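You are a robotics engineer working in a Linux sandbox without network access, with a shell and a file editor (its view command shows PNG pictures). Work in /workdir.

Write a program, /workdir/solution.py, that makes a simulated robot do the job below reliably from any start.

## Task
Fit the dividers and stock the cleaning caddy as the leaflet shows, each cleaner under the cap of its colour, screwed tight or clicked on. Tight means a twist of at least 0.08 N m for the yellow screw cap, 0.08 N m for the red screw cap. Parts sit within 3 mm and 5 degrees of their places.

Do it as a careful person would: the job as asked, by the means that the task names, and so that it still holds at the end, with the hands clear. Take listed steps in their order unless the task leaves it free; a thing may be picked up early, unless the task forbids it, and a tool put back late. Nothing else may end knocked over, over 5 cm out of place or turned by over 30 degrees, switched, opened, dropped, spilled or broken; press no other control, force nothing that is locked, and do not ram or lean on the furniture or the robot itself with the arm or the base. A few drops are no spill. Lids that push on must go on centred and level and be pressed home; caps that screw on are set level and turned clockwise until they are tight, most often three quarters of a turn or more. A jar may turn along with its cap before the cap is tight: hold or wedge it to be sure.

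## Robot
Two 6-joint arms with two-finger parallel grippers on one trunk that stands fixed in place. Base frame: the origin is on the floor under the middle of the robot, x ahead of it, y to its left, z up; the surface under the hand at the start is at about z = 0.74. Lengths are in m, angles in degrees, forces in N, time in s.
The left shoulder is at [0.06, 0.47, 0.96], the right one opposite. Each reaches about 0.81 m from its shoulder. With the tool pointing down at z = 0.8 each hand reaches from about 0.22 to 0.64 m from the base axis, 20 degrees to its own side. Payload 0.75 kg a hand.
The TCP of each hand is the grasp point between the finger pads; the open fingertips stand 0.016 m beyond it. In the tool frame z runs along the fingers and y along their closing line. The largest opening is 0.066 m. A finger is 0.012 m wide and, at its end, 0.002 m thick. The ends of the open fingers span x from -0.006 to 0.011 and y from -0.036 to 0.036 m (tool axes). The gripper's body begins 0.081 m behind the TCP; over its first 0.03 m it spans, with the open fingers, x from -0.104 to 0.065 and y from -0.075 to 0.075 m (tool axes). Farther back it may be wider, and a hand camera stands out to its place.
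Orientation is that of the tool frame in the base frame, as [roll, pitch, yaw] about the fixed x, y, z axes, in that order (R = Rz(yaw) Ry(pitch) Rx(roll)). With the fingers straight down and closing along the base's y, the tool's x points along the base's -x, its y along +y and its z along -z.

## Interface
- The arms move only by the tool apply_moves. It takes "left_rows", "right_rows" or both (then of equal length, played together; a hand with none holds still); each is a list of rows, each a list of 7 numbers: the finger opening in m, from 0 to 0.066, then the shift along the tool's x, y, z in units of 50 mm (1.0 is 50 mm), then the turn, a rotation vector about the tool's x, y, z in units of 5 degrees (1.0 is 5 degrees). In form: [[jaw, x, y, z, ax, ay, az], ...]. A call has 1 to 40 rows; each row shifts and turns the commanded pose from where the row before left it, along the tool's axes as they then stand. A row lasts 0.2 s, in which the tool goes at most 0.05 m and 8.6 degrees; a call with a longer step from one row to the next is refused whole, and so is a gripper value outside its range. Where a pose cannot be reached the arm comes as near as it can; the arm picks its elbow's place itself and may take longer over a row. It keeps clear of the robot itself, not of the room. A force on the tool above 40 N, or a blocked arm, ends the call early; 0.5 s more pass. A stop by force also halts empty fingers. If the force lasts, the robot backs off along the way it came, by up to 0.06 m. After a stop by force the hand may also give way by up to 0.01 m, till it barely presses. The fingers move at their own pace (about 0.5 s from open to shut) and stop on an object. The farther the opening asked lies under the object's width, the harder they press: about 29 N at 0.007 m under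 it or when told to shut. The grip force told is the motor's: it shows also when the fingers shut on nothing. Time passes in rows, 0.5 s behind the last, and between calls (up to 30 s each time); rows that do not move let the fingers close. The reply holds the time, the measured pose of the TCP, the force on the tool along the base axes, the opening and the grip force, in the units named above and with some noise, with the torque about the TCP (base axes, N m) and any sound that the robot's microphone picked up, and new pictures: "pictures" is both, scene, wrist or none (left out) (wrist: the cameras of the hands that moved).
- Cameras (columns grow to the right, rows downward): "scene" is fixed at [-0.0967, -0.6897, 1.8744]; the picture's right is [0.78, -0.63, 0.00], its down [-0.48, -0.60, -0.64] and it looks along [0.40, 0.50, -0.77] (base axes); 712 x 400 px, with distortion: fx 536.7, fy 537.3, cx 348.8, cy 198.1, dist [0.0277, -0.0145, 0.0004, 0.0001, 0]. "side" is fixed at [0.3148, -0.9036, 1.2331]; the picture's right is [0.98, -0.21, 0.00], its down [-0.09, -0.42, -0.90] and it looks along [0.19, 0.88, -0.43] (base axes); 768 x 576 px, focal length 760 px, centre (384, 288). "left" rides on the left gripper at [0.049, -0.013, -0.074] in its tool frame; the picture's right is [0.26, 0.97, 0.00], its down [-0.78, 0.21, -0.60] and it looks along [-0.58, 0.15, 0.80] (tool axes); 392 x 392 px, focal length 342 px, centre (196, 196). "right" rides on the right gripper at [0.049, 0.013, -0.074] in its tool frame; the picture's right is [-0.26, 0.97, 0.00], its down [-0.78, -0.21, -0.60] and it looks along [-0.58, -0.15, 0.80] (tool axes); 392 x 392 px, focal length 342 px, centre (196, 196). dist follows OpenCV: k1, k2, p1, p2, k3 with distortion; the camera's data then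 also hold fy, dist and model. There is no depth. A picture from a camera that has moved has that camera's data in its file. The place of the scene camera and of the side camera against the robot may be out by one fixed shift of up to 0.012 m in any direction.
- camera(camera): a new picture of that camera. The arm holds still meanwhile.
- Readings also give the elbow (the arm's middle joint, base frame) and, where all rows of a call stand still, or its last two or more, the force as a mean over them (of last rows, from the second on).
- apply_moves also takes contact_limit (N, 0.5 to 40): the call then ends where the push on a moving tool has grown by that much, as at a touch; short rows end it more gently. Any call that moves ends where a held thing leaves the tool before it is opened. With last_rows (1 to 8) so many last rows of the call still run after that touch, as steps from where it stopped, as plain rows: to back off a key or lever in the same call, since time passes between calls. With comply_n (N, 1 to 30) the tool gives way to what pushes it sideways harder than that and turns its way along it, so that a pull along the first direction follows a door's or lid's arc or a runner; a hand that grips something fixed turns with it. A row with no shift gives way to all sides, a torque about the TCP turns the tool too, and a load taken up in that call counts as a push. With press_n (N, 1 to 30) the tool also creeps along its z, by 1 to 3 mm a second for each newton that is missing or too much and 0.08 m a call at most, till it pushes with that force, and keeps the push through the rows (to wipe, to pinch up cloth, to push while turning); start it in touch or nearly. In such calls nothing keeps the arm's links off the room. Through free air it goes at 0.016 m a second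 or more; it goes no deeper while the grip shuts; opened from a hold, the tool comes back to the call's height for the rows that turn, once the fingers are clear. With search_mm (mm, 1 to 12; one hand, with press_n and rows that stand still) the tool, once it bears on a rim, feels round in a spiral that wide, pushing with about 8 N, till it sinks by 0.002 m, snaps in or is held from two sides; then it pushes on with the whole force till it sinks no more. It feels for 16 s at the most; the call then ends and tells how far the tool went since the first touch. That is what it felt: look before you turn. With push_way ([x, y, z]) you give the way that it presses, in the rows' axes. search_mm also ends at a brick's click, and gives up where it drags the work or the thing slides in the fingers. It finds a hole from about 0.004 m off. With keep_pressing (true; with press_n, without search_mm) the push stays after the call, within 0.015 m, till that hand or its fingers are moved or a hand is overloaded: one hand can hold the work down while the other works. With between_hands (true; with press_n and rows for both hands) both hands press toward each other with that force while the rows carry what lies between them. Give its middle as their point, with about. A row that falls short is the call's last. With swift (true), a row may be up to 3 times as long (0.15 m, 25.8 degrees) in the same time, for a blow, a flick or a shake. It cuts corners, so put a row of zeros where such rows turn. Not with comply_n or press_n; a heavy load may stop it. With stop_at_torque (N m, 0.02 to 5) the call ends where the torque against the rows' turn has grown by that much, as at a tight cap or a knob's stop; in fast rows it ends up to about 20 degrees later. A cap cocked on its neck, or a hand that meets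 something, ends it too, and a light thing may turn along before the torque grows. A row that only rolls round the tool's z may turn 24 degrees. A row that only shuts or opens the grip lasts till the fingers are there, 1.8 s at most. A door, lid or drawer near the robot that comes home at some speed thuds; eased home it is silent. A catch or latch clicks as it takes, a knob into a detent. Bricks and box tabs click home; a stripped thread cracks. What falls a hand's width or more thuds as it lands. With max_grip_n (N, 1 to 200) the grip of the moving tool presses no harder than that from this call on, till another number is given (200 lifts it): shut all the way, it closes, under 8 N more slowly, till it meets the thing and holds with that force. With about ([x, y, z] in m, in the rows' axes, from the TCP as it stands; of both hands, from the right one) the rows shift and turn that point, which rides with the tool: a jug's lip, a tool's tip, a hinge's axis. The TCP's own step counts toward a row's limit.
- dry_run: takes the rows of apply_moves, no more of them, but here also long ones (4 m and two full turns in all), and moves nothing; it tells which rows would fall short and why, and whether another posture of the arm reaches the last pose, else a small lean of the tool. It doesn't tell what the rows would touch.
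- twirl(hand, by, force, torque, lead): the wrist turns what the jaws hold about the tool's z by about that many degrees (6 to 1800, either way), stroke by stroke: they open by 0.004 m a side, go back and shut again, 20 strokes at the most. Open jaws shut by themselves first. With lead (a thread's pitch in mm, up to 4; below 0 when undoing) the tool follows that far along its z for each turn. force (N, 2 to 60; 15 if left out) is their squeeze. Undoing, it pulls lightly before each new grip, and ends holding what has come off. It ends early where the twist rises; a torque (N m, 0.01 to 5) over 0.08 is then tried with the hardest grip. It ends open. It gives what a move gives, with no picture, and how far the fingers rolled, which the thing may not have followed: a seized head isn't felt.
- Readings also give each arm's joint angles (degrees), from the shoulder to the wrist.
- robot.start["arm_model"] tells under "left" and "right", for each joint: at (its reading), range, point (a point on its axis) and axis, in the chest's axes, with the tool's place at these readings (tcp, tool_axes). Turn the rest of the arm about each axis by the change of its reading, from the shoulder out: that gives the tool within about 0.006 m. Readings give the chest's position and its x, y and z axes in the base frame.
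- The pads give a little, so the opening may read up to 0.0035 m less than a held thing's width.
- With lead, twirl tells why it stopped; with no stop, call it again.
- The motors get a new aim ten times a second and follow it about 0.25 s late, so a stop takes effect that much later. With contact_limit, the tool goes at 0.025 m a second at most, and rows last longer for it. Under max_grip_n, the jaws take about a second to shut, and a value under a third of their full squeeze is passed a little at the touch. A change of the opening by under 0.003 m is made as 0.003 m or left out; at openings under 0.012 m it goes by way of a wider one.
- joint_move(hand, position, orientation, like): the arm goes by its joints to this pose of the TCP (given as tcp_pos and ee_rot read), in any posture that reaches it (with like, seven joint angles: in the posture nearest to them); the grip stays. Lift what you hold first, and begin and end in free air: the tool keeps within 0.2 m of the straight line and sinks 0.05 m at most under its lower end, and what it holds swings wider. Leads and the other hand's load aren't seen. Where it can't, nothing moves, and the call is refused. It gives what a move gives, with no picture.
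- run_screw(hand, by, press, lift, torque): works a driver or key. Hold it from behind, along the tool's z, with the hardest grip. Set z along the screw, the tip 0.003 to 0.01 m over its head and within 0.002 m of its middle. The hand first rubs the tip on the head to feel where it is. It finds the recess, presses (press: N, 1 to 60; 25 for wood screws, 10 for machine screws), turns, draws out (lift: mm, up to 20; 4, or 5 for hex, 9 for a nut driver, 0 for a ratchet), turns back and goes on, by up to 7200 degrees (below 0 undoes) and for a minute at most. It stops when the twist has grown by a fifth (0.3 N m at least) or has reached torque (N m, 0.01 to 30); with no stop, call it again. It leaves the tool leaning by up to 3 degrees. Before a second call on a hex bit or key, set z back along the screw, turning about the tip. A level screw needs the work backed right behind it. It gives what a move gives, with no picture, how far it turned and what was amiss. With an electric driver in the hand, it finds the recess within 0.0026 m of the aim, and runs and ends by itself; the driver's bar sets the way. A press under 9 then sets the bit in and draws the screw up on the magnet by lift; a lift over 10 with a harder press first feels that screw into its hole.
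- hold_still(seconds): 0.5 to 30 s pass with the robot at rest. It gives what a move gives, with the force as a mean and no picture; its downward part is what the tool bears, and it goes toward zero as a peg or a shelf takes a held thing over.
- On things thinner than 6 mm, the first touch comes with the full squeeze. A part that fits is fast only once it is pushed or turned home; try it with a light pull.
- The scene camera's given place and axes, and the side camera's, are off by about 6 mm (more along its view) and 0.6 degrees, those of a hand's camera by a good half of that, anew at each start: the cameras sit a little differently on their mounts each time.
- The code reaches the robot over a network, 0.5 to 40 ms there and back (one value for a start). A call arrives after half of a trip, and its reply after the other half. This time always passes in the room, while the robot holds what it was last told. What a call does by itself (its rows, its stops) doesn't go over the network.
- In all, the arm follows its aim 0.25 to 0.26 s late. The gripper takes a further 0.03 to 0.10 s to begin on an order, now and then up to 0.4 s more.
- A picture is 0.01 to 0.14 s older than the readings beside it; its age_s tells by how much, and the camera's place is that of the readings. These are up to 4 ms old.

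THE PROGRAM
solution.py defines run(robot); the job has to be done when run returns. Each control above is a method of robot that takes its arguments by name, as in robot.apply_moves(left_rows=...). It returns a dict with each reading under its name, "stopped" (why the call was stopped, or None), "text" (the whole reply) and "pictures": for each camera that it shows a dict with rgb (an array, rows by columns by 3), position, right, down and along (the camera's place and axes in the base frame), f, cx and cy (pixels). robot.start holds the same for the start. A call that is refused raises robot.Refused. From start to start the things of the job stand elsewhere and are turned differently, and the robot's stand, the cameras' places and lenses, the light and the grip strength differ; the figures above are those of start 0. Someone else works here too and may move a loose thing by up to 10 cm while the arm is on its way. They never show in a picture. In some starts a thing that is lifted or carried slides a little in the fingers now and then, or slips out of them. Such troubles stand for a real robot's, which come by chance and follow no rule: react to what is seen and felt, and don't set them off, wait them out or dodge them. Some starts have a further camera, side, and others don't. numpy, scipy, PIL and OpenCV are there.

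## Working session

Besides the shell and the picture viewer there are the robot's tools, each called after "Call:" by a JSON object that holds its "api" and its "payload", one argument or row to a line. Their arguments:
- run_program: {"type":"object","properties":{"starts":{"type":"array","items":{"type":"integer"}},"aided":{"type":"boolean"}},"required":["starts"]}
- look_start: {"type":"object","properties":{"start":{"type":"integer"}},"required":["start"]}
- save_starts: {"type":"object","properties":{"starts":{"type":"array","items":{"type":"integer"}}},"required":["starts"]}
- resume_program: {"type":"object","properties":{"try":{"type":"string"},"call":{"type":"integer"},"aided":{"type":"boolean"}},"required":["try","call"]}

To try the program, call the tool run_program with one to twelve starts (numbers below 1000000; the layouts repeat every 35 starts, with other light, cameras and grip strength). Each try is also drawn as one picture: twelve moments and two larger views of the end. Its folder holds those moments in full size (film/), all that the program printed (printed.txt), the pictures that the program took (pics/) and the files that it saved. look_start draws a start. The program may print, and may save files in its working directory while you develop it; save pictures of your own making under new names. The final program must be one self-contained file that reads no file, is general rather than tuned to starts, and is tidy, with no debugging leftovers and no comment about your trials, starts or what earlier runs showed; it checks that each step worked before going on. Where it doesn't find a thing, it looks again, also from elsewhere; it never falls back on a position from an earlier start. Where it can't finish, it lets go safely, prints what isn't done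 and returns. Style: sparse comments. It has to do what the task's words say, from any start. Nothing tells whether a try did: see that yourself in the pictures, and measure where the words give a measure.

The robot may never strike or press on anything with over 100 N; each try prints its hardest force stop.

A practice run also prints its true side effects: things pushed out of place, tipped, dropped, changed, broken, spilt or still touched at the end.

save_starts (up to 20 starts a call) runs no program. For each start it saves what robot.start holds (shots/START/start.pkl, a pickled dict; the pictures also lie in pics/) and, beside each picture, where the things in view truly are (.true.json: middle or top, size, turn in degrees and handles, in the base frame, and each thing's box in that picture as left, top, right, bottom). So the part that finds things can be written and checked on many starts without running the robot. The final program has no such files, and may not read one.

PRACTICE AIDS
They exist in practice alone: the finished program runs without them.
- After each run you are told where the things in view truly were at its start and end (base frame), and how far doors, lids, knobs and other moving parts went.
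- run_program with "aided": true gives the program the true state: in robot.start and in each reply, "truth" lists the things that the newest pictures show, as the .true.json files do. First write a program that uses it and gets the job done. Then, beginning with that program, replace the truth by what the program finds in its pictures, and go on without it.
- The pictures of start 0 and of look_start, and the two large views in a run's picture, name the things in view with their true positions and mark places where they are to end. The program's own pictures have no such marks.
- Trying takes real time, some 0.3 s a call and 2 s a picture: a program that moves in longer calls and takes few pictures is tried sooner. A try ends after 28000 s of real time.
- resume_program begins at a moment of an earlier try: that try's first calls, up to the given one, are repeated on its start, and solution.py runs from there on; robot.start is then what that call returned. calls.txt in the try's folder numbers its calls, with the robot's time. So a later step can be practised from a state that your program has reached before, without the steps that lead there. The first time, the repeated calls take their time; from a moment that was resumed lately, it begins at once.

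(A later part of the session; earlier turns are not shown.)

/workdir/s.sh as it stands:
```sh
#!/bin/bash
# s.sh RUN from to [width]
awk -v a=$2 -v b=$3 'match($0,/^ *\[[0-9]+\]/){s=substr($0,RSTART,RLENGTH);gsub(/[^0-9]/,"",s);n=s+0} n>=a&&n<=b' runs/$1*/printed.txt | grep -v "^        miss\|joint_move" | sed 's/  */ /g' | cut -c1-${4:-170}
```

```bash
cd /workdir && ./s.sh 030_start50 470 600 190
```

```text
[470] 674s 3 l [0.3323, 0.0201, 0.9069] w0.0602 g0.1 F[-0.4, 0.3, -2.4] 
[471] 675s 1 l [0.3325, 0.0195, 0.9091] w0.0661 g0.0 F[1.0, -1.6, -1.4] 
 [472] right sees blue_cap:1.00 purple_cap:1.00 red_bottle:1.00 caddy:0.95 orange_can:0.91 blue_can:1.00 purple_sha:1.00
 [473] left sees blue_cap:0.79 purple_cap:1.00 yellow_bot:0.84 red_bottle:0.94 caddy:0.95 blue_can:0.93 orange_can:0.68 short_divi:0.90 long_divid:0.81 short_divi:0.80
 sits [ -0.21 0.83 -0.04 0.15 -0.12 0.00]
 TRUE blue can [0.328, 0.016, 0.807] yaw=-91.0 tilt=0 foot_top_z=[0.744, 0.87]
 TRUE blue spray cap [0.329, 0.016, 0.861] yaw=-91.0 tilt=0 foot_top_z=[0.845, 0.877]
[475] 678s 6 l [0.3344, 0.0151, 0.9128] w0.0262 g0.0 F[-2.2, 2.5, -0.5] 
[476] 680s 4 l [0.3319, 0.0172, 0.8945] w0.0112 g0.1 F[-0.5, -0.9, 1.6] 
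[477] 682s 8 l [0.3327, 0.0169, 0.8904] w0.0112 g0.1 F[-1.1, 3.8, 18.5] ['heard: snap']
 pressed 14 [ -0.39 0.21 -1.11 -0.30 0.31 -0.05]
[478] 684s 9 l [0.334, 0.0149, 0.9281] w0.0112 g0.0 F[0.0, -1.4, -2.6] 
[479] 685s 1 l [0.3343, 0.0145, 0.9314] w0.0661 g0.0 F[2.9, -7.5, 0.5] 
 [480] right sees blue_cap:0.97 purple_cap:1.00 yellow_cap:1.00 caddy:0.95 orange_can:0.87 blue_can:1.00 purple_sha:0.96
 [481] left sees blue_cap:0.91 purple_cap:0.94 red_bottle:0.73 caddy:0.97 purple_sha:0.92 orange_can:0.71 short_divi:0.71
 sits [ -0.27 0.18 -0.51 0.95 0.49 -0.01]
 TRUE blue can [0.328, 0.016, 0.807] yaw=-90.0 tilt=0 foot_top_z=[0.744, 0.87]
 TRUE blue spray cap [0.328, 0.016, 0.86] yaw=-91.0 tilt=0 foot_top_z=[0.844, 0.876]
=== click_on blue cap True call 482 t 685.4
 END off blue can [ 2.10 2.09 -0.03 0.05 -0.06 0.00]
grip blue can [ 0.00 0.00 122.26] cost 0 [-179.93 0.80 120.00]
[483] 690s 15 r [0.2888, -0.3316, 0.9998] w0.0658 g0.1 F[2.4, 1.6, 0.1] 
[484] 691s 4 l [0.3339, 0.0189, 0.9112] w0.0661 g0.0 F[2.9, -6.0, -0.4] 
 [485] left sees blue_cap:0.87 purple_cap:0.95 yellow_bot:0.86 caddy:1.00 purple_sha:1.00 orange_can:0.68 short_divi:0.94 long_divid:1.00 short_divi:0.67
[486] 692s 2 l [0.3326, 0.0192, 0.8944] w0.0661 g0.0 F[-0.4, 0.3, 1.2] 
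[487] 694s 3 l [0.3332, 0.0191, 0.8716] w0.0661 g0.0 F[-0.3, 0.0, 0.2] 
[488] 695s 1 l [0.3335, 0.0203, 0.8679] w0.0486 g12.9 F[0.4, -0.8, 2.7] 
[489] 696s 1 l [0.3332, 0.0198, 0.8731] w0.0486 g12.4 F[1.1, -0.6, -4.5] 
[490] 699s 8 r [0.264, -0.1464, 0.8988] w0.0658 g0.1 F[-1.8, -2.7, 0.2] 
 post az -116 dip 31 dist 0.29
[491] 700s 1 l [0.3292, 0.0163, 0.8761] w0.0486 g12.2 F[0.5, -1.2, -3.4] 
 [492] left sees blue_cap:0.69 purple_cap:0.94 yellow_bot:0.71 caddy:1.00 blue_can:0.64 purple_sha:1.00 short_divi:0.93 long_divid:0.74 short_divi:0.70
 [493] right sees blue_cap:0.85 purple_cap:1.00 green_cap:1.00 red_cap:1.00 red_bottle:0.85 caddy:0.61 orange_can:0.76 purple_sha:1.00 green_shak:1.00 blue_can:0.62
 off [ -0.85 -3.65 1.90 -1.05 -0.90 0.23]
[494] 702s 1 l [0.3319, 0.0176, 0.8757] w0.0486 g12.4 F[-2.9, 5.8, -1.9] 
 [495] left sees blue_cap:0.72 purple_cap:0.93 yellow_bot:0.65 caddy:0.89 blue_can:0.67 purple_sha:0.98 short_divi:0.97 long_divid:1.00 short_divi:0.71
 [496] right sees blue_cap:1.00 purple_cap:0.95 green_cap:1.00 red_cap:1.00 red_bottle:0.82 caddy:0.62 orange_can:0.77 purple_sha:1.00 blue_can:0.83 green_shak:1.00
 off [ 0.07 -0.93 0.91 -0.34 -0.01 0.04]
[497] 704s 2 l [0.3319, 0.0189, 0.8683] w0.0486 g12.5 F[0.9, -1.3, 8.5] 
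 down [ 0.01 0.81 0.37 -0.05 0.19 -0.15]
[498] 705s 1 l [0.3317, 0.0185, 0.8667] w0.0598 g0.1 F[-1.3, 3.4, -0.3] 
[499] 706s 5 l [0.3328, 0.0174, 0.9291] w0.0598 g0.1 F[0.7, -0.6, -1.5] 
[500] 707s 1 l [0.3329, 0.0173, 0.9315] w0.0658 g0.1 F[-0.8, 0.0, -1.9] 
 [501] left sees blue_cap:0.87 purple_cap:0.93 yellow_bot:0.81 caddy:0.87 purple_sha:1.00 orange_can:0.64 short_divi:0.95 long_divid:1.00 short_divi:0.65
 [502] right sees blue_cap:1.00 purple_cap:0.95 green_cap:1.00 red_cap:1.00 red_bottle:0.86 caddy:0.68 orange_can:0.80 purple_sha:1.00 blue_can:1.00 green_shak:1.00
 END off blue can [ -2.73 3.38 0.05 -0.00 -0.04 0.00]
grip blue can [ 0.00 0.00 122.24] cost 0 [-179.97 0.84 120.00]
[503] 709s 1 l [0.3284, 0.0214, 0.9095] w0.0658 g0.0 F[3.8, -6.3, 0.5] 
 [504] left sees blue_cap:0.86 purple_cap:0.96 yellow_bot:0.76 caddy:1.00 purple_sha:1.00 orange_can:0.68 short_divi:0.75 long_divid:0.86 short_divi:0.70
[505] 710s 2 l [0.3281, 0.0216, 0.8954] w0.0658 g0.1 F[0.2, -0.8, 1.9] 
[506] 711s 3 l [0.3289, 0.021, 0.8708] w0.0658 g0.0 F[-0.1, 0.6, 1.7] 
[507] 713s 1 l [0.3285, 0.0219, 0.8677] w0.0486 g12.7 F[0.2, -0.2, 0.4] 
[508] 714s 1 l [0.3286, 0.0212, 0.8725] w0.0486 g12.7 F[0.6, -0.9, -3.6] 
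[509] 717s 8 r [0.451, -0.1675, 0.9874] w0.0658 g0.0 F[-4.9, -2.2, -1.8] 
 post az -57 dip 41 dist 0.37
[510] 718s 1 l [0.3309, 0.0165, 0.8763] w0.0486 g12.6 F[-2.3, 6.2, -1.4] 
 [511] left sees blue_cap:0.68 purple_cap:0.94 yellow_bot:0.71 caddy:1.00 blue_can:0.67 purple_sha:1.00 short_divi:0.97 long_divid:1.00 short_divi:0.69
 [512] right sees blue_cap:0.91 purple_cap:0.97 green_cap:1.00 red_bottle:0.89 caddy:0.98 orange_can:0.83 blue_can:1.00 purple_sha:1.00
 off [ 2.10 -4.53 1.67 -1.22 -1.23 0.73]
[513] 719s 2 l [0.3315, 0.0176, 0.8762] w0.0486 g12.3 F[-2.4, 4.5, -2.2] 
 [514] left sees blue_cap:0.71 purple_cap:0.93 yellow_bot:0.67 caddy:0.94 blue_can:0.67 purple_sha:0.98 short_divi:0.97 long_divid:1.00 short_divi:0.69
 [515] right sees blue_cap:1.00 purple_cap:0.97 green_cap:1.00 red_bottle:0.89 caddy:0.98 orange_can:0.86 blue_can:1.00 purple_sha:1.00
 off [ 0.57 -1.74 1.27 -0.54 -0.22 -0.16]
[516] 721s 2 l [0.3316, 0.0184, 0.8689] w0.0486 g12.6 F[-0.5, 1.2, -0.4] 
 down [ 0.55 0.07 0.60 -0.01 0.05 -0.03]
[517] 722s 1 l [0.3319, 0.0185, 0.8689] w0.0595 g0.0 F[-0.7, 0.2, 1.7] 
[518] 723s 4 l [0.3324, 0.0178, 0.9316] w0.0595 g0.1 F[1.0, -1.4, -1.4] 
[519] 724s 1 l [0.3323, 0.0179, 0.9333] w0.0655 g0.0 F[0.7, -0.3, -1.0] 
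 [520] left sees blue_cap:0.88 purple_cap:0.97 yellow_bot:0.76 red_bottle:0.62 caddy:1.00 purple_sha:1.00 short_divi:0.95 long_divid:0.99 short_divi:0.64 orange_can:0.59
 [521] right sees blue_cap:1.00 yellow_cap:1.00 purple_cap:0.97 green_cap:1.00 red_bottle:0.89 caddy:0.97 orange_can:0.88 blue_can:1.00 purple_sha:1.00 green_shak:1.00
 END off blue can [ -2.00 2.31 -0.29 0.04 -0.18 0.00]
grip blue can [ 0.00 0.00 122.04] cost 0 [179.85 0.83 120.00]
[522] 726s 1 l [0.3291, 0.0202, 0.909] w0.0655 g0.1 F[2.9, -7.0, -1.4] 
 [523] left sees blue_cap:0.88 purple_cap:0.97 yellow_bot:0.75 caddy:1.00 purple_sha:1.00 orange_can:0.67 short_divi:1.00 long_divid:0.80 short_divi:0.66
[524] 727s 2 l [0.3286, 0.0193, 0.8954] w0.0655 g0.0 F[1.1, -0.8, 1.6] 
[525] 728s 4 l [0.3289, 0.0201, 0.8695] w0.0655 g0.1 F[0.3, 0.0, 1.6] 
[526] 730s 1 l [0.329, 0.0208, 0.8667] w0.0486 g12.8 F[-0.6, 0.8, 0.6] 
[527] 731s 1 l [0.3292, 0.0198, 0.8715] w0.0486 g12.4 F[0.4, -1.3, -3.9] 
[528] 734s 5 r [0.3492, -0.1911, 0.9244] w0.0658 g0.0 F[3.9, 2.7, 0.5] 
 post az -85 dip 32 dist 0.33
[529] 734s 1 l [0.3318, 0.0176, 0.876] w0.0486 g12.2 F[-2.4, 5.1, -2.6] 
 [530] left sees blue_cap:0.73 purple_cap:0.96 yellow_bot:0.70 caddy:0.95 purple_sha:1.00 short_divi:0.98 long_divid:0.99 short_divi:0.74 blue_can:0.54
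 refit caddy 0.53 -> 0.95 [ -1.30 0.90 1.68 -0.72 -0.28 -0.02]
 [531] right sees blue_cap:0.65 purple_cap:0.95 red_bottle:0.92 orange_can:0.88 purple_sha:0.93 green_shak:1.00 caddy:0.95
 off [ 0.71 -6.08 2.54 -2.31 -0.34 1.21]
[532] 736s 2 l [0.3319, 0.0177, 0.8747] w0.0486 g12.5 F[-3.2, 4.8, -1.8] 
 [533] left sees blue_cap:0.71 purple_cap:0.94 yellow_bot:0.69 caddy:0.94 blue_can:0.62 purple_sha:0.92 short_divi:0.97 long_divid:1.00 short_divi:0.71
 [534] right sees blue_cap:1.00 purple_cap:0.95 red_bottle:0.97 caddy:0.96 orange_can:0.90 purple_sha:0.97 green_shak:0.94
 off [ 0.70 0.52 0.73 0.36 0.03 0.28]
[535] 738s 2 l [0.3306, 0.0195, 0.8675] w0.0486 g13.1 F[1.7, -3.5, 6.1] 
 down [ -0.00 1.01 0.38 -0.07 0.02 0.11]
[536] 739s 1 l [0.3301, 0.0194, 0.8658] w0.0595 g0.0 F[0.9, -3.4, 0.5] 
[537] 741s 5 l [0.3301, 0.0185, 0.9289] w0.0595 g0.1 F[0.8, -1.1, -2.4] 
[538] 741s 1 l [0.3302, 0.0179, 0.9308] w0.0655 g0.0 F[-0.3, -0.3, -2.3] 
 [539] left sees blue_cap:0.84 purple_cap:0.95 yellow_bot:0.78 caddy:0.95 purple_sha:1.00 orange_can:0.64 short_divi:1.00 long_divid:0.97 short_divi:0.62
 [540] right sees blue_cap:0.97 purple_cap:0.95 red_bottle:0.95 yellow_bot:0.86 caddy:0.89 orange_can:0.90 blue_can:1.00 purple_sha:1.00 green_shak:0.95
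 END off blue can [ -2.34 4.67 -0.26 -0.13 -0.11 -0.00]
grip blue can [ 0.00 0.00 121.98] cost 0 [179.61 0.98 120.00]
[541] 743s 1 l [0.3278, 0.0227, 0.9108] w0.0655 g0.1 F[3.0, -6.0, -0.6] 
 [542] left sees blue_cap:0.83 purple_cap:0.98 yellow_bot:0.97 red_bottle:0.69 caddy:1.00 purple_sha:1.00 orange_can:0.69 short_divi:0.62 long_divid:0.73 short_divi:0.74
[543] 744s 3 l [0.3292, 0.0236, 0.895] w0.0655 g0.0 F[0.3, -0.2, 1.2] 
[544] 746s 4 l [0.3276, 0.0226, 0.8703] w0.0655 g0.1 F[0.5, -1.0, 1.1] 
[545] 748s 1 l [0.3272, 0.0237, 0.8665] w0.0486 g12.6 F[-0.5, 0.6, -1.1] 
[546] 748s 1 l [0.3272, 0.0228, 0.8714] w0.0486 g12.6 F[1.6, -1.4, -3.8] 
[547] 751s 4 r [0.2598, -0.1462, 0.9024] w0.0658 g0.0 F[1.8, 3.1, -1.2] 
 post az -116 dip 32 dist 0.29
[548] 752s 1 l [0.3307, 0.0182, 0.8747] w0.0486 g12.5 F[-3.1, 5.7, -2.5] 
 [549] left sees purple_cap:0.96 yellow_bot:0.69 caddy:0.94 blue_can:0.66 purple_sha:1.00 short_divi:0.97 long_divid:0.95 short_divi:0.75 blue_cap:0.61
 [550] right sees blue_cap:0.93 purple_cap:1.00 green_cap:1.00 red_cap:1.00 red_bottle:0.87 caddy:0.63 orange_can:0.77 purple_sha:0.92 blue_can:1.00 green_shak:1.00
 off [ 2.59 -2.46 1.74 -0.66 -1.39 -1.06]
[551] 754s 2 l [0.3306, 0.0185, 0.8741] w0.0486 g12.6 F[-3.7, 5.4, -1.8] 
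 [552] left sees blue_cap:0.61 purple_cap:0.95 yellow_bot:0.62 caddy:0.94 blue_can:0.66 purple_sha:0.96 short_divi:0.97 long_divid:0.93 short_divi:0.69
 [553] right sees blue_cap:1.00 purple_cap:1.00 green_cap:1.00 red_cap:1.00 red_bottle:0.87 caddy:0.71 orange_can:0.75 purple_sha:0.96 blue_can:1.00 green_shak:1.00
 off [ 0.49 -0.45 0.63 0.04 -0.28 -1.00]
[554] 755s 2 l [0.3301, 0.0197, 0.867] w0.0486 g11.9 F[-0.6, -0.9, 5.8] 
 down [ -1.06 0.96 0.71 0.18 0.33 -0.03]
[555] 756s 2 l [0.3309, 0.0192, 0.8747] w0.0486 g12.7 F[2.7, -4.6, -2.2] 
 [556] left sees blue_cap:0.64 purple_cap:1.00 yellow_bot:0.62 caddy:1.00 blue_can:0.63 purple_sha:0.94 short_divi:0.94 long_divid:0.99 short_divi:0.69
 [557] right sees blue_cap:1.00 purple_cap:1.00 green_cap:1.00 red_cap:1.00 red_bottle:0.90 caddy:0.82 orange_can:0.75 purple_sha:0.92 blue_can:0.88 green_shak:1.00
 off [ 0.46 0.77 1.42 0.16 -0.16 0.03]
[558] 758s 2 l [0.3296, 0.0198, 0.8667] w0.0486 g12.3 F[1.1, -1.4, 9.0] 
 down [ -1.11 1.13 0.17 0.11 0.17 0.09]
[559] 759s 2 l [0.3303, 0.0189, 0.872] w0.0486 g12.4 F[0.0, -0.9, -3.6] 
 [560] left sees blue_cap:0.66 purple_cap:0.95 yellow_bot:0.64 caddy:1.00 blue_can:0.63 purple_sha:0.94 short_divi:0.98 long_divid:0.92 short_divi:0.74
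 [561] right sees blue_cap:1.00 purple_cap:1.00 green_cap:1.00 red_cap:1.00 red_bottle:0.90 caddy:0.82 orange_can:0.75 purple_sha:0.91 blue_can:1.00 green_shak:1.00
 off [ -1.08 0.08 -1.02 0.11 0.25 0.03]
[562] 761s 2 l [0.3305, 0.0201, 0.8668] w0.0486 g12.1 F[0.3, 0.2, 3.9] 
 down [ -0.14 1.35 0.57 0.08 0.03 0.11]
[563] 762s 1 l [0.3313, 0.0197, 0.8667] w0.0595 g0.0 F[0.9, -0.7, 1.0] 
[564] 763s 4 l [0.3323, 0.0181, 0.9304] w0.0595 g0.0 F[0.4, 0.0, -2.4] 
[565] 764s 1 l [0.3326, 0.0173, 0.9333] w0.0655 g0.0 F[0.9, -2.6, -0.8] 
 [566] left sees blue_cap:0.87 purple_cap:0.97 yellow_bot:0.75 caddy:0.86 purple_sha:1.00 orange_can:0.62 short_divi:1.00 long_divid:1.00 short_divi:0.64
 [567] right sees blue_cap:1.00 yellow_cap:0.93 purple_cap:1.00 green_cap:1.00 red_cap:1.00 red_bottle:0.89 caddy:0.82 orange_can:0.78 purple_sha:0.91 blue_can:1.00 green_shak:1.00
trouble: the blue can is not in the middle of its cell
 TRUE blue can [0.325, 0.017, 0.807] yaw=-91.0 tilt=0 foot_top_z=[0.744, 0.87]
 TRUE blue spray cap [0.325, 0.017, 0.86] yaw=-92.0 tilt=0 foot_top_z=[0.844, 0.876]
[569] 766s 1 l [0.3326, 0.0173, 0.9333] w0.0655 g0.0 F[1.2, -2.8, -1.4] 
[570] 767s 3 l [0.3324, 0.017, 0.9599] w0.0655 g0.1 F[-2.0, 1.4, -1.7] 
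[572] 768s 1 l [0.3326, 0.0179, 0.9563] w0.0655 g0.2 F[-0.1, -0.4, -1.4] 
[573] 769s 1 r [0.2603, -0.1467, 0.9021] w0.0658 g0.0 F[2.9, 3.4, -1.5] 
[574] 770s 3 r [0.261, -0.1469, 0.9343] w0.0658 g0.0 F[0.2, 0.2, -1.9] 
[576] 772s 1 r [0.2606, -0.1467, 0.9346] w0.0658 g0.1 F[-1.0, -0.4, -0.2] 
[577] 774s 9 l [0.286, 0.3411, 1.0018] w0.0655 g0.0 F[3.1, -1.3, -0.6] 
[578] 776s 5 r [0.2019, -0.0958, 1.0174] w0.0658 g0.1 F[-1.8, -4.5, -1.2] 
 [579] right sees blue_cap:0.97 yellow_cap:1.00 purple_cap:1.00 green_cap:0.97 red_cap:1.00 red_bottle:0.95 caddy:0.63 orange_can:0.66 purple_sha:0.95 blue_can:1.00 green_shak:0.97 long_divi
 END off blue can [ -1.87 3.11 -0.01 -0.07 -0.08 -0.00]
grip blue can [ 0.00 0.00 122.01] cost 0 [179.65 0.98 120.00]
[580] 778s 7 r [0.2901, -0.3301, 1.0021] w0.0658 g0.1 F[2.3, 1.5, 1.0] 
[581] 780s 9 l [0.3286, 0.0198, 0.9091] w0.0655 g0.0 F[-3.0, 4.6, -0.7] 
 [582] left sees blue_cap:0.88 purple_cap:0.95 yellow_bot:0.72 caddy:0.89 purple_sha:1.00 orange_can:0.69 short_divi:1.00 long_divid:1.00 short_divi:0.72
[583] 782s 2 l [0.3309, 0.0203, 0.8934] w0.0655 g0.0 F[0.1, -1.2, 1.9] 
[584] 783s 3 l [0.3299, 0.0208, 0.8697] w0.0655 g0.1 F[-0.6, 0.0, 1.2] 
[585] 784s 1 l [0.3296, 0.0216, 0.8674] w0.0486 g12.1 F[0.2, -0.5, 1.4] 
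[586] 785s 1 l [0.3296, 0.0209, 0.8719] w0.0486 g12.4 F[-0.1, -2.1, -4.9] 
[587] 790s 14 r [0.451, -0.1665, 0.9869] w0.0658 g0.1 F[-4.7, -2.6, -1.9] 
 post az -57 dip 41 dist 0.37
[588] 791s 1 l [0.3313, 0.0173, 0.8766] w0.0486 g12.0 F[-1.9, 5.5, -1.8] 
 [589] left sees blue_cap:0.69 purple_cap:0.96 yellow_bot:0.68 caddy:1.00 blue_can:0.66 purple_sha:1.00 short_divi:1.00 long_divid:0.97 short_divi:0.74
 [590] right sees blue_cap:0.86 purple_cap:0.97 red_bottle:0.93 caddy:0.95 orange_can:0.81 blue_can:1.00 purple_sha:1.00
 off [ 1.44 -3.36 2.07 -1.22 -0.70 1.24]
[591] 792s 2 l [0.331, 0.0176, 0.8763] w0.0486 g11.6 F[-3.2, 5.4, -2.5] 
 [592] left sees blue_cap:0.74 purple_cap:0.96 yellow_bot:0.63 caddy:1.00 blue_can:0.64 purple_sha:0.98 short_divi:1.00 long_divid:1.00 short_divi:0.69
 [593] right sees blue_cap:1.00 purple_cap:0.97 green_cap:1.00 red_bottle:0.82 caddy:0.94 orange_can:0.84 blue_can:1.00 purple_sha:1.00
 off [ -0.03 -1.14 1.42 -0.35 -0.13 -0.50]
[594] 794s 2 l [0.3306, 0.0192, 0.8679] w0.0486 g12.5 F[0.9, 0.7, 3.9] 
 down [ -0.66 1.38 -0.11 0.08 0.14 -0.05]
[595] 795s 2 l [0.3308, 0.0181, 0.8739] w0.0486 g12.5 F[0.4, -1.2, -4.2] 
 [596] left sees blue_cap:0.74 purple_cap:0.96 yellow_bot:0.61 caddy:1.00 blue_can:0.63 purple_sha:0.94 short_divi:1.00 long_divid:0.94 short_divi:0.62
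 [597] right sees blue_cap:1.00 purple_cap:0.97 green_cap:1.00 red_bottle:0.82 caddy:0.94 orange_can:0.85 blue_can:1.00 purple_sha:1.00
 off [ -0.70 0.97 -0.72 0.28 0.10 -0.24]
[598] 797s 2 l [0.3299, 0.0185, 0.8681] w0.0486 g11.9 F[0.0, -1.5, 6.1] 
 down [ -1.38 0.77 0.37 0.02 0.18 0.04]
[599] 798s 2 l [0.3305, 0.0173, 0.8754] w0.0486 g12.1 F[2.3, -3.3, -2.6] 
 [600] left sees blue_cap:0.73 purple_cap:0.96 yellow_bot:0.64 caddy:0.94 blue_can:0.65 purple_sha:0.96 short_divi:1.00 long_divid:0.97 short_divi:0.71
```

```bash
cd /workdir && cat t27.py; cat src/c_pic.py
```

```text
# python3 t27.py RUN name a b : true pose of a thing per call
from lib import *
L=load_log(glob.glob('runs/'+sys.argv[1]+'*')[0])
for n in range(int(sys.argv[3]),int(sys.argv[4])+1):
    T=[t for t in L[n][2].get('truth',()) if any(x==t['name'] for x in sys.argv[2].split(','))]
    if T: print(n,L[n][0],*[(t['centre'],t['yaw'],t['tilt']) for t in T])
# the range of hue in degrees, and the saturation from which a paint counts
HUES = {"red": (-11, 15, 0.33), "orange": (14, 40, 0.38), "yellow": (36, 68, 0.36), "green": (72, 145, 0.3),
        "teal": (167, 197, 0.34), "blue": (196, 236, 0.28), "purple": (243, 301, 0.26)}
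TABLE_TINT = (-0.19, -0.06)  # the logarithms of its red and its blue over its green
OPPONENT = np.array([[0.23, 0.23, 0.23], [0.707, -0.707, 0.0], [0.408, 0.408, -0.816]], np.float32)


def white_balance(pictures):
    """The gains that give the table, the commonest green in these pictures, its own colour."""
    pixels = np.vstack([cv2.GaussianBlur(data["rgb"].astype(np.float32), (0, 0), 1.5)[::3, ::3].reshape(-1, 3) for data in pictures])
    pixels = pixels[(pixels.max(1) < 235) & (pixels.min(1) > 45)]
    tints = np.log(pixels[:, ::2] / pixels[:, 1:2])
    tints = tints[np.abs(tints.mean(1) + 0.135) < 0.065]
    counts, reds, blues = np.histogram2d(*tints.T, bins=60, range=[(-0.45, 0.15), (-0.3, 0.3)])
    red, blue = np.unravel_index(cv2.GaussianBlur(counts, (0, 0), 1.5).argmax(), counts.shape)
    return np.exp(np.clip([TABLE_TINT[0] - reds[red], 0, TABLE_TINT[1] - blues[blue]], -0.15, 0.15)).astype(np.float32)


def camera_pose(data):
    u, _, v = np.linalg.svd(np.c_[data["right"], data["down"], data["along"]])
    return frame(data["position"], u @ v)


class Picture:
    """A camera's picture, with a map of how much each pixel looks like each paint."""

    def __init__(self, data, gains):
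        self.rgb = data["rgb"]
        self.size = np.array(self.rgb.shape[1::-1])
        self.focal = np.array([data["f"], data.get("fy", data["f"])])
        self.middle = np.array([data["cx"], data["cy"]]) - 0.5
        self.dist = np.asarray(data.get("dist", np.zeros(5)), float)
        self.given = camera_pose(data)
        raw = cv2.GaussianBlur(self.rgb.astype(np.float32), (0, 0), 0.7)
        glare = ramp(raw.min(2), 190, 235)
        self.colour, img = raw @ OPPONENT.T, raw * (gains + glare[..., None] * (1 - gains))
        hue, sat, val = cv2.split(cv2.cvtColor(img / 255, cv2.COLOR_RGB2HSV))
        self.paint = {}
        for name, (low, high, least) in HUES.items():
            off, width = wrap(hue - (low + high) / 2, 360), (high - low) / 2
            if name == "orange":  # where red is clipped, orange drifts toward yellow
                off = np.where(off > 0, off * ramp(raw[..., 0], 262, 238), off)
            self.paint[name] = (ramp(np.abs(off), width + 3.5, width - 3.5) * ramp(sat, least - 0.1, least + 0.1)
                                * ramp(sat * val, 0.03, 0.09))
        sheen = 0.48 * ramp(np.abs(hue - 184), 16, 9) * ramp(sat, 0.12, 0.24) * ramp(val, 0.2, 0.3)
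        self.paint["teal"] = np.maximum(self.paint["teal"], sheen)
        warmth = img[..., 0] / (img[..., 1] + 1)
        self.paint["white"] = ramp(warmth, 0.8, 1.0) * ramp(sat, 0.3, 0.2) * ramp(val, 0.12, 0.3)
        self.paint["metal"] = self.paint["white"] * 0.6
        self.paint["none"] = glare
        self.paint["dark"] = ramp(val, 0.55, 0.15) * ramp(sat * val, 0.16, 0.08)

    def project(self, Q):
        xy = Q[:, :2] / Q[:, 2:]
        if self.dist.any():
            k1, k2, p1, p2, k3 = self.dist
            x, y = xy.T
            r = np.minimum(x * x + y * y, 1.5)
            s = 1 + r * (k1 + r * (k2 + r * k3))
            xy = np.c_[x * s + 2 * p1 * x * y + p2 * (r + 2 * x * x), y * s + p1 * (r + 2 * y * y) + 2 * p2 * x * y]
        return xy * self.focal + self.middle

    def flow(self, Q, centre):
        """How the points' pixels move with a shift of their thing and a turn about its centre."""
        shift = np.zeros((len(Q), 2, 3))
        shift[:, 0, 0], shift[:, 1, 1], shift[:, :, 2] = 1, 1, -Q[:, :2] / Q[:, 2:]
        shift *= self.focal[:, None] / Q[:, 2, None, None]
        return np.concatenate([shift, np.cross((Q - centre)[:, None], shift)], axis=2)

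    def rays(self, uv):
        xy = (np.asarray(uv, float).reshape(-1, 2) - self.middle) / self.focal
        if self.dist.any():
            xy = cv2.undistortPoints(xy[:, None], np.eye(3), self.dist)[:, 0]
        d = np.c_[xy, np.ones(len(xy))]
        return d / np.linalg.norm(d, axis=1, keepdims=True)

    def inside(self, uv, margin=3):
        return ((uv > margin) & (uv < self.size - 1 - margin)).all(-1)


def sample(img, uv):
    shape = uv.shape[:-1]
    flat = uv.reshape(-1, uv.shape[-2], 2).astype(np.float32)
    out = cv2.remap(img, flat, None, cv2.INTER_LINEAR, borderMode=cv2.BORDER_REPLICATE)
    return out.reshape(shape + img.shape[2:])


def cast(pieces, rays):
    """The nearest piece along each camera ray (-1 for none); pieces are (name, solid, pose in the camera)."""
    depth, which = np.full(len(rays), np.inf), np.full(len(rays), -1)
    last = None
    for k, (name, solid, T) in enumerate(pieces):
        if T is not last:
            origin, local, last = inv(T)[:3, 3], rays @ T[:3, :3], T
        t = solid.hit(origin, local)
        closer = t < depth
        depth[closer], which[closer] = t[closer], k
    return which, depth


class Outline:
    """Points on the visible borders of one thing, as a camera should see them."""

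    def __init__(self, pic, thing, T, others):
        pieces = [(thing.name, solid, T) for solid in thing.solids] + others
        rims = [self.rim(pic, solid, T, k) for k, solid in enumerate(thing.solids) if solid.traced]
        rim = np.vstack(rims)
        self.X, self.normal, self.owner = rim[:, :3], rim[:, 3:5], rim[:, 5].astype(int)
        self.follow(pic, T)
        self.keep(pic.inside(self.uv))
        if not len(self.uv):
            return
        paints = np.array([p[1].paint for p in pieces] + ["none"])
        own = np.arange(len(pieces) + 1) < len(thing.solids)
        probes = pic.rays(self.uv + np.array([-0.7, 0.7, 3.0, -3.0])[:, None, None] * self.normal)
        distance = np.linalg.norm(self.Q, axis=1)
        which, depth = cast(pieces, np.vstack([probes, self.Q / distance[:, None]]))
        which, depth = which.reshape(5, -1), depth.reshape(5, -1)
        which[(paints[which] == "dark") & (depth > distance + 0.012)] = -1
        within, beside, beyond, deeper = which[:4]
        self.inner, self.outer = paints[self.owner], paints[beside]
        self.keep(own[within] & (paints[within] == self.inner) & (self.outer != self.inner) & (self.outer != "dark")
                  & (distance < depth[4] + 1.5 * MM) & (paints[beyond] == self.outer)
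                  & ((paints[deeper] != "dark") | (self.inner == "dark")))

    @staticmethod
    def rim(pic, solid, T, owner):
        Q = carry(T, solid.verts)
        if Q[:, 2].min() < 0.008:
            return np.zeros((0, 6))
        uv = pic.project(Q)
        a = cv2.convexHull(uv.astype(np.float32), returnPoints=False)[:, 0]
        b = np.roll(a, -1)
        side = uv[b] - uv[a]
        length = np.linalg.norm(side, axis=1) + 1e-9
        ends = np.cumsum(length)
        s = np.arange(2, min(ends[-1], 6000), 4)
        e = np.searchsorted(ends, s)
        f = 1 - (ends[e] - s) / length[e]
        f = (f / Q[b[e], 2] / (f / Q[b[e], 2] + (1 - f) / Q[a[e], 2]))[:, None]
        normal = side[e, ::-1] * [1, -1] / length[e, None]
        normal *= np.sign(((uv[a[e]] - uv.mean(0)) * normal).sum(1))[:, None]
        return np.c_[solid.verts[a[e]] * (1 - f) + solid.verts[b[e]] * f, normal, np.full(len(s), owner)]

    def keep(self, mask):
        for key, value in list(vars(self).items()):
            setattr(self, key, value[mask])

    def follow(self, pic, T):
        self.Q = carry(T, self.X)
        self.uv = pic.project(self.Q)
        self.flow = pic.flow(self.Q, T[:3, 3])

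    def contrast(self, pic, inside, outside, rows=slice(None)):
        """How well the paints at these pairs of places suit the borders; one row for each point."""
        total = np.zeros(inside.shape[:2], np.float32)
        for names, sign in ((self.inner[rows], 1), (self.outer[rows], -1)):
            for name in set(names):
                at = names == name
                step = sign * (sample(pic.paint[name], inside[at]) - sample(pic.paint[name], outside[at]))
                faint = name in ("white", "metal") and sign < 0
                total[at] += 0.6 * np.abs(step) if name == "none" else 0.3 * step if faint else step
        return np.clip(total, 0, 1) * pic.inside(inside, 0) * pic.inside(outside, 0)

    def align(self, pic, S):
        """A rough change of pose, drawn from the covariance S, that lays the outline on the paint."""
        rows = slice(None, None, 1 + len(self.uv) // 90)
        flow, uv, normal = self.flow[rows], self.uv[rows, None], self.normal[rows, None]
        rng, root = np.random.default_rng(0), np.linalg.cholesky(S)
        mean, scatter = np.zeros(6), 1.4 * np.eye(6)
        for _ in range(5):
            draws = mean + np.vstack([np.zeros(6), rng.normal(size=(500, 6))]) @ scatter.T
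            moved = (flow @ root @ draws.T).transpose(0, 2, 1)
            reach = np.clip(0.5 * moved.std(1).mean(), 2, 8)
            at = uv + moved
            score = sum(self.contrast(pic, at - d * normal, at + d * normal, rows).mean(0) for d in (reach, reach / 2))
            best = draws[np.argsort(0.006 * (draws ** 2).sum(1) - score)[:25]]
            mean = best.mean(0)
            scatter = np.linalg.cholesky(np.cov(best.T) + 0.12 * scatter @ scatter.T)
        return root @ best[:5].mean(0)

    def search(self, pic, reach):
        """The two likeliest borders on each normal: their offsets in pixels and their weights."""
        line = self.uv[:, None] + np.arange(-reach - 3, reach + 4)[:, None] * self.normal[:, None]
        along = self.normal[:, None, ::-1] * [1, -1]
        colour = sum(sample(pic.colour, line + k * along) for k in (-1.2, 0, 1.2)) / 3
        slope = np.linalg.norm(colour[:, 3:-1] - colour[:, 1:-3], axis=2) / 2
        n = line.shape[1]
        step = sum(self.contrast(pic, line[:, 3 - k:n - 3 - k], line[:, 3 + k:n - 3 + k]) for k in (2, 3)) / 2
        left, mid, right = slope[:, :-2], slope[:, 1:-1], slope[:, 2:]
        score = ((mid >= left) & (mid > right)) * ramp(step, 0.05, 0.6) * mid / (mid + 4) * ramp(mid, 1.0, 2.5)
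        offset = np.arange(-reach, reach + 1) + 0.5 * (left - right) / np.minimum(left - 2 * mid + right, -1e-6)
        best = np.argsort(-score, axis=1)[:, :2]
        return np.take_along_axis(offset, best, 1), np.take_along_axis(score, best, 1)


Fit = namedtuple("Fit", "step information share points")


def trace(pic, thing, start, S, others, within=None):
    """Fit a thing's outline from the pose start, known to the covariance S; within limits its shift in pixels."""
    outline = Outline(pic, thing, start, others)
    if len(outline.uv) < 14:
        return None
    T, search = start, S
    if within:
        flow = outline.flow.mean(0)
        search = S - S @ flow.T @ np.linalg.solve(flow @ S @ flow.T + within ** 2 * np.eye(2), flow @ S)
    if np.einsum("nij,jk,nik->n", outline.flow, search, outline.flow).mean() > 2.5 ** 2:
        T = nudge(start, outline.align(pic, search))
        outline = Outline(pic, thing, T, others)
    # the seventh unknown is how far blur swells the outline
    prior = block_diag(np.linalg.inv(S), 1 / 0.35 ** 2)
    for reach, width in ((7, 3.0), (5, 1.6), (3, 0.9), (3, 0.7)):
        if width == 0.9 and norm(gap(start, T) * [1, 1, 1, 0.1, 0.1, 0.1]) > 2 * MM:
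            outline = Outline(pic, thing, T, others)
        n = len(outline.uv)
        if n < 14:
            return None
        offsets, scores = outline.search(pic, reach)
        J = np.c_[np.einsum("ni,nij->nj", outline.normal, outline.flow), np.ones(n)]
        so_far, step = np.r_[gap(start, T), 0], np.zeros(7)
        variance = (0.5 * width) ** 2 * max(1, n / 30)
        for _ in range(4):
            miss = offsets - (J @ step)[:, None]
            weights = scores / (1 + (miss / width) ** 2) ** 2
            pick = np.arange(n), weights.argmax(1)
            H = J.T @ (J * weights[pick][:, None]) / variance
            step = np.linalg.solve(H + prior, J.T @ (weights * offsets)[pick] / variance - prior @ so_far)
        T = nudge(T, step[:6])
        outline.follow(pic, T)
    good = ((np.abs(miss) < 1.1) & (scores > 0.08)).any(1)
    plain = (outline.inner != "metal") & (np.abs(outline.X[:, 2] - thing.label[0]) >= thing.label[1])
    information = H[:6, :6] - np.outer(H[:6, 6], H[6, :6]) / (H[6, 6] + prior[6, 6])
    return Fit(gap(start, T), information, good.sum() / max((good | plain).sum(), 0.4 * n), n)
```

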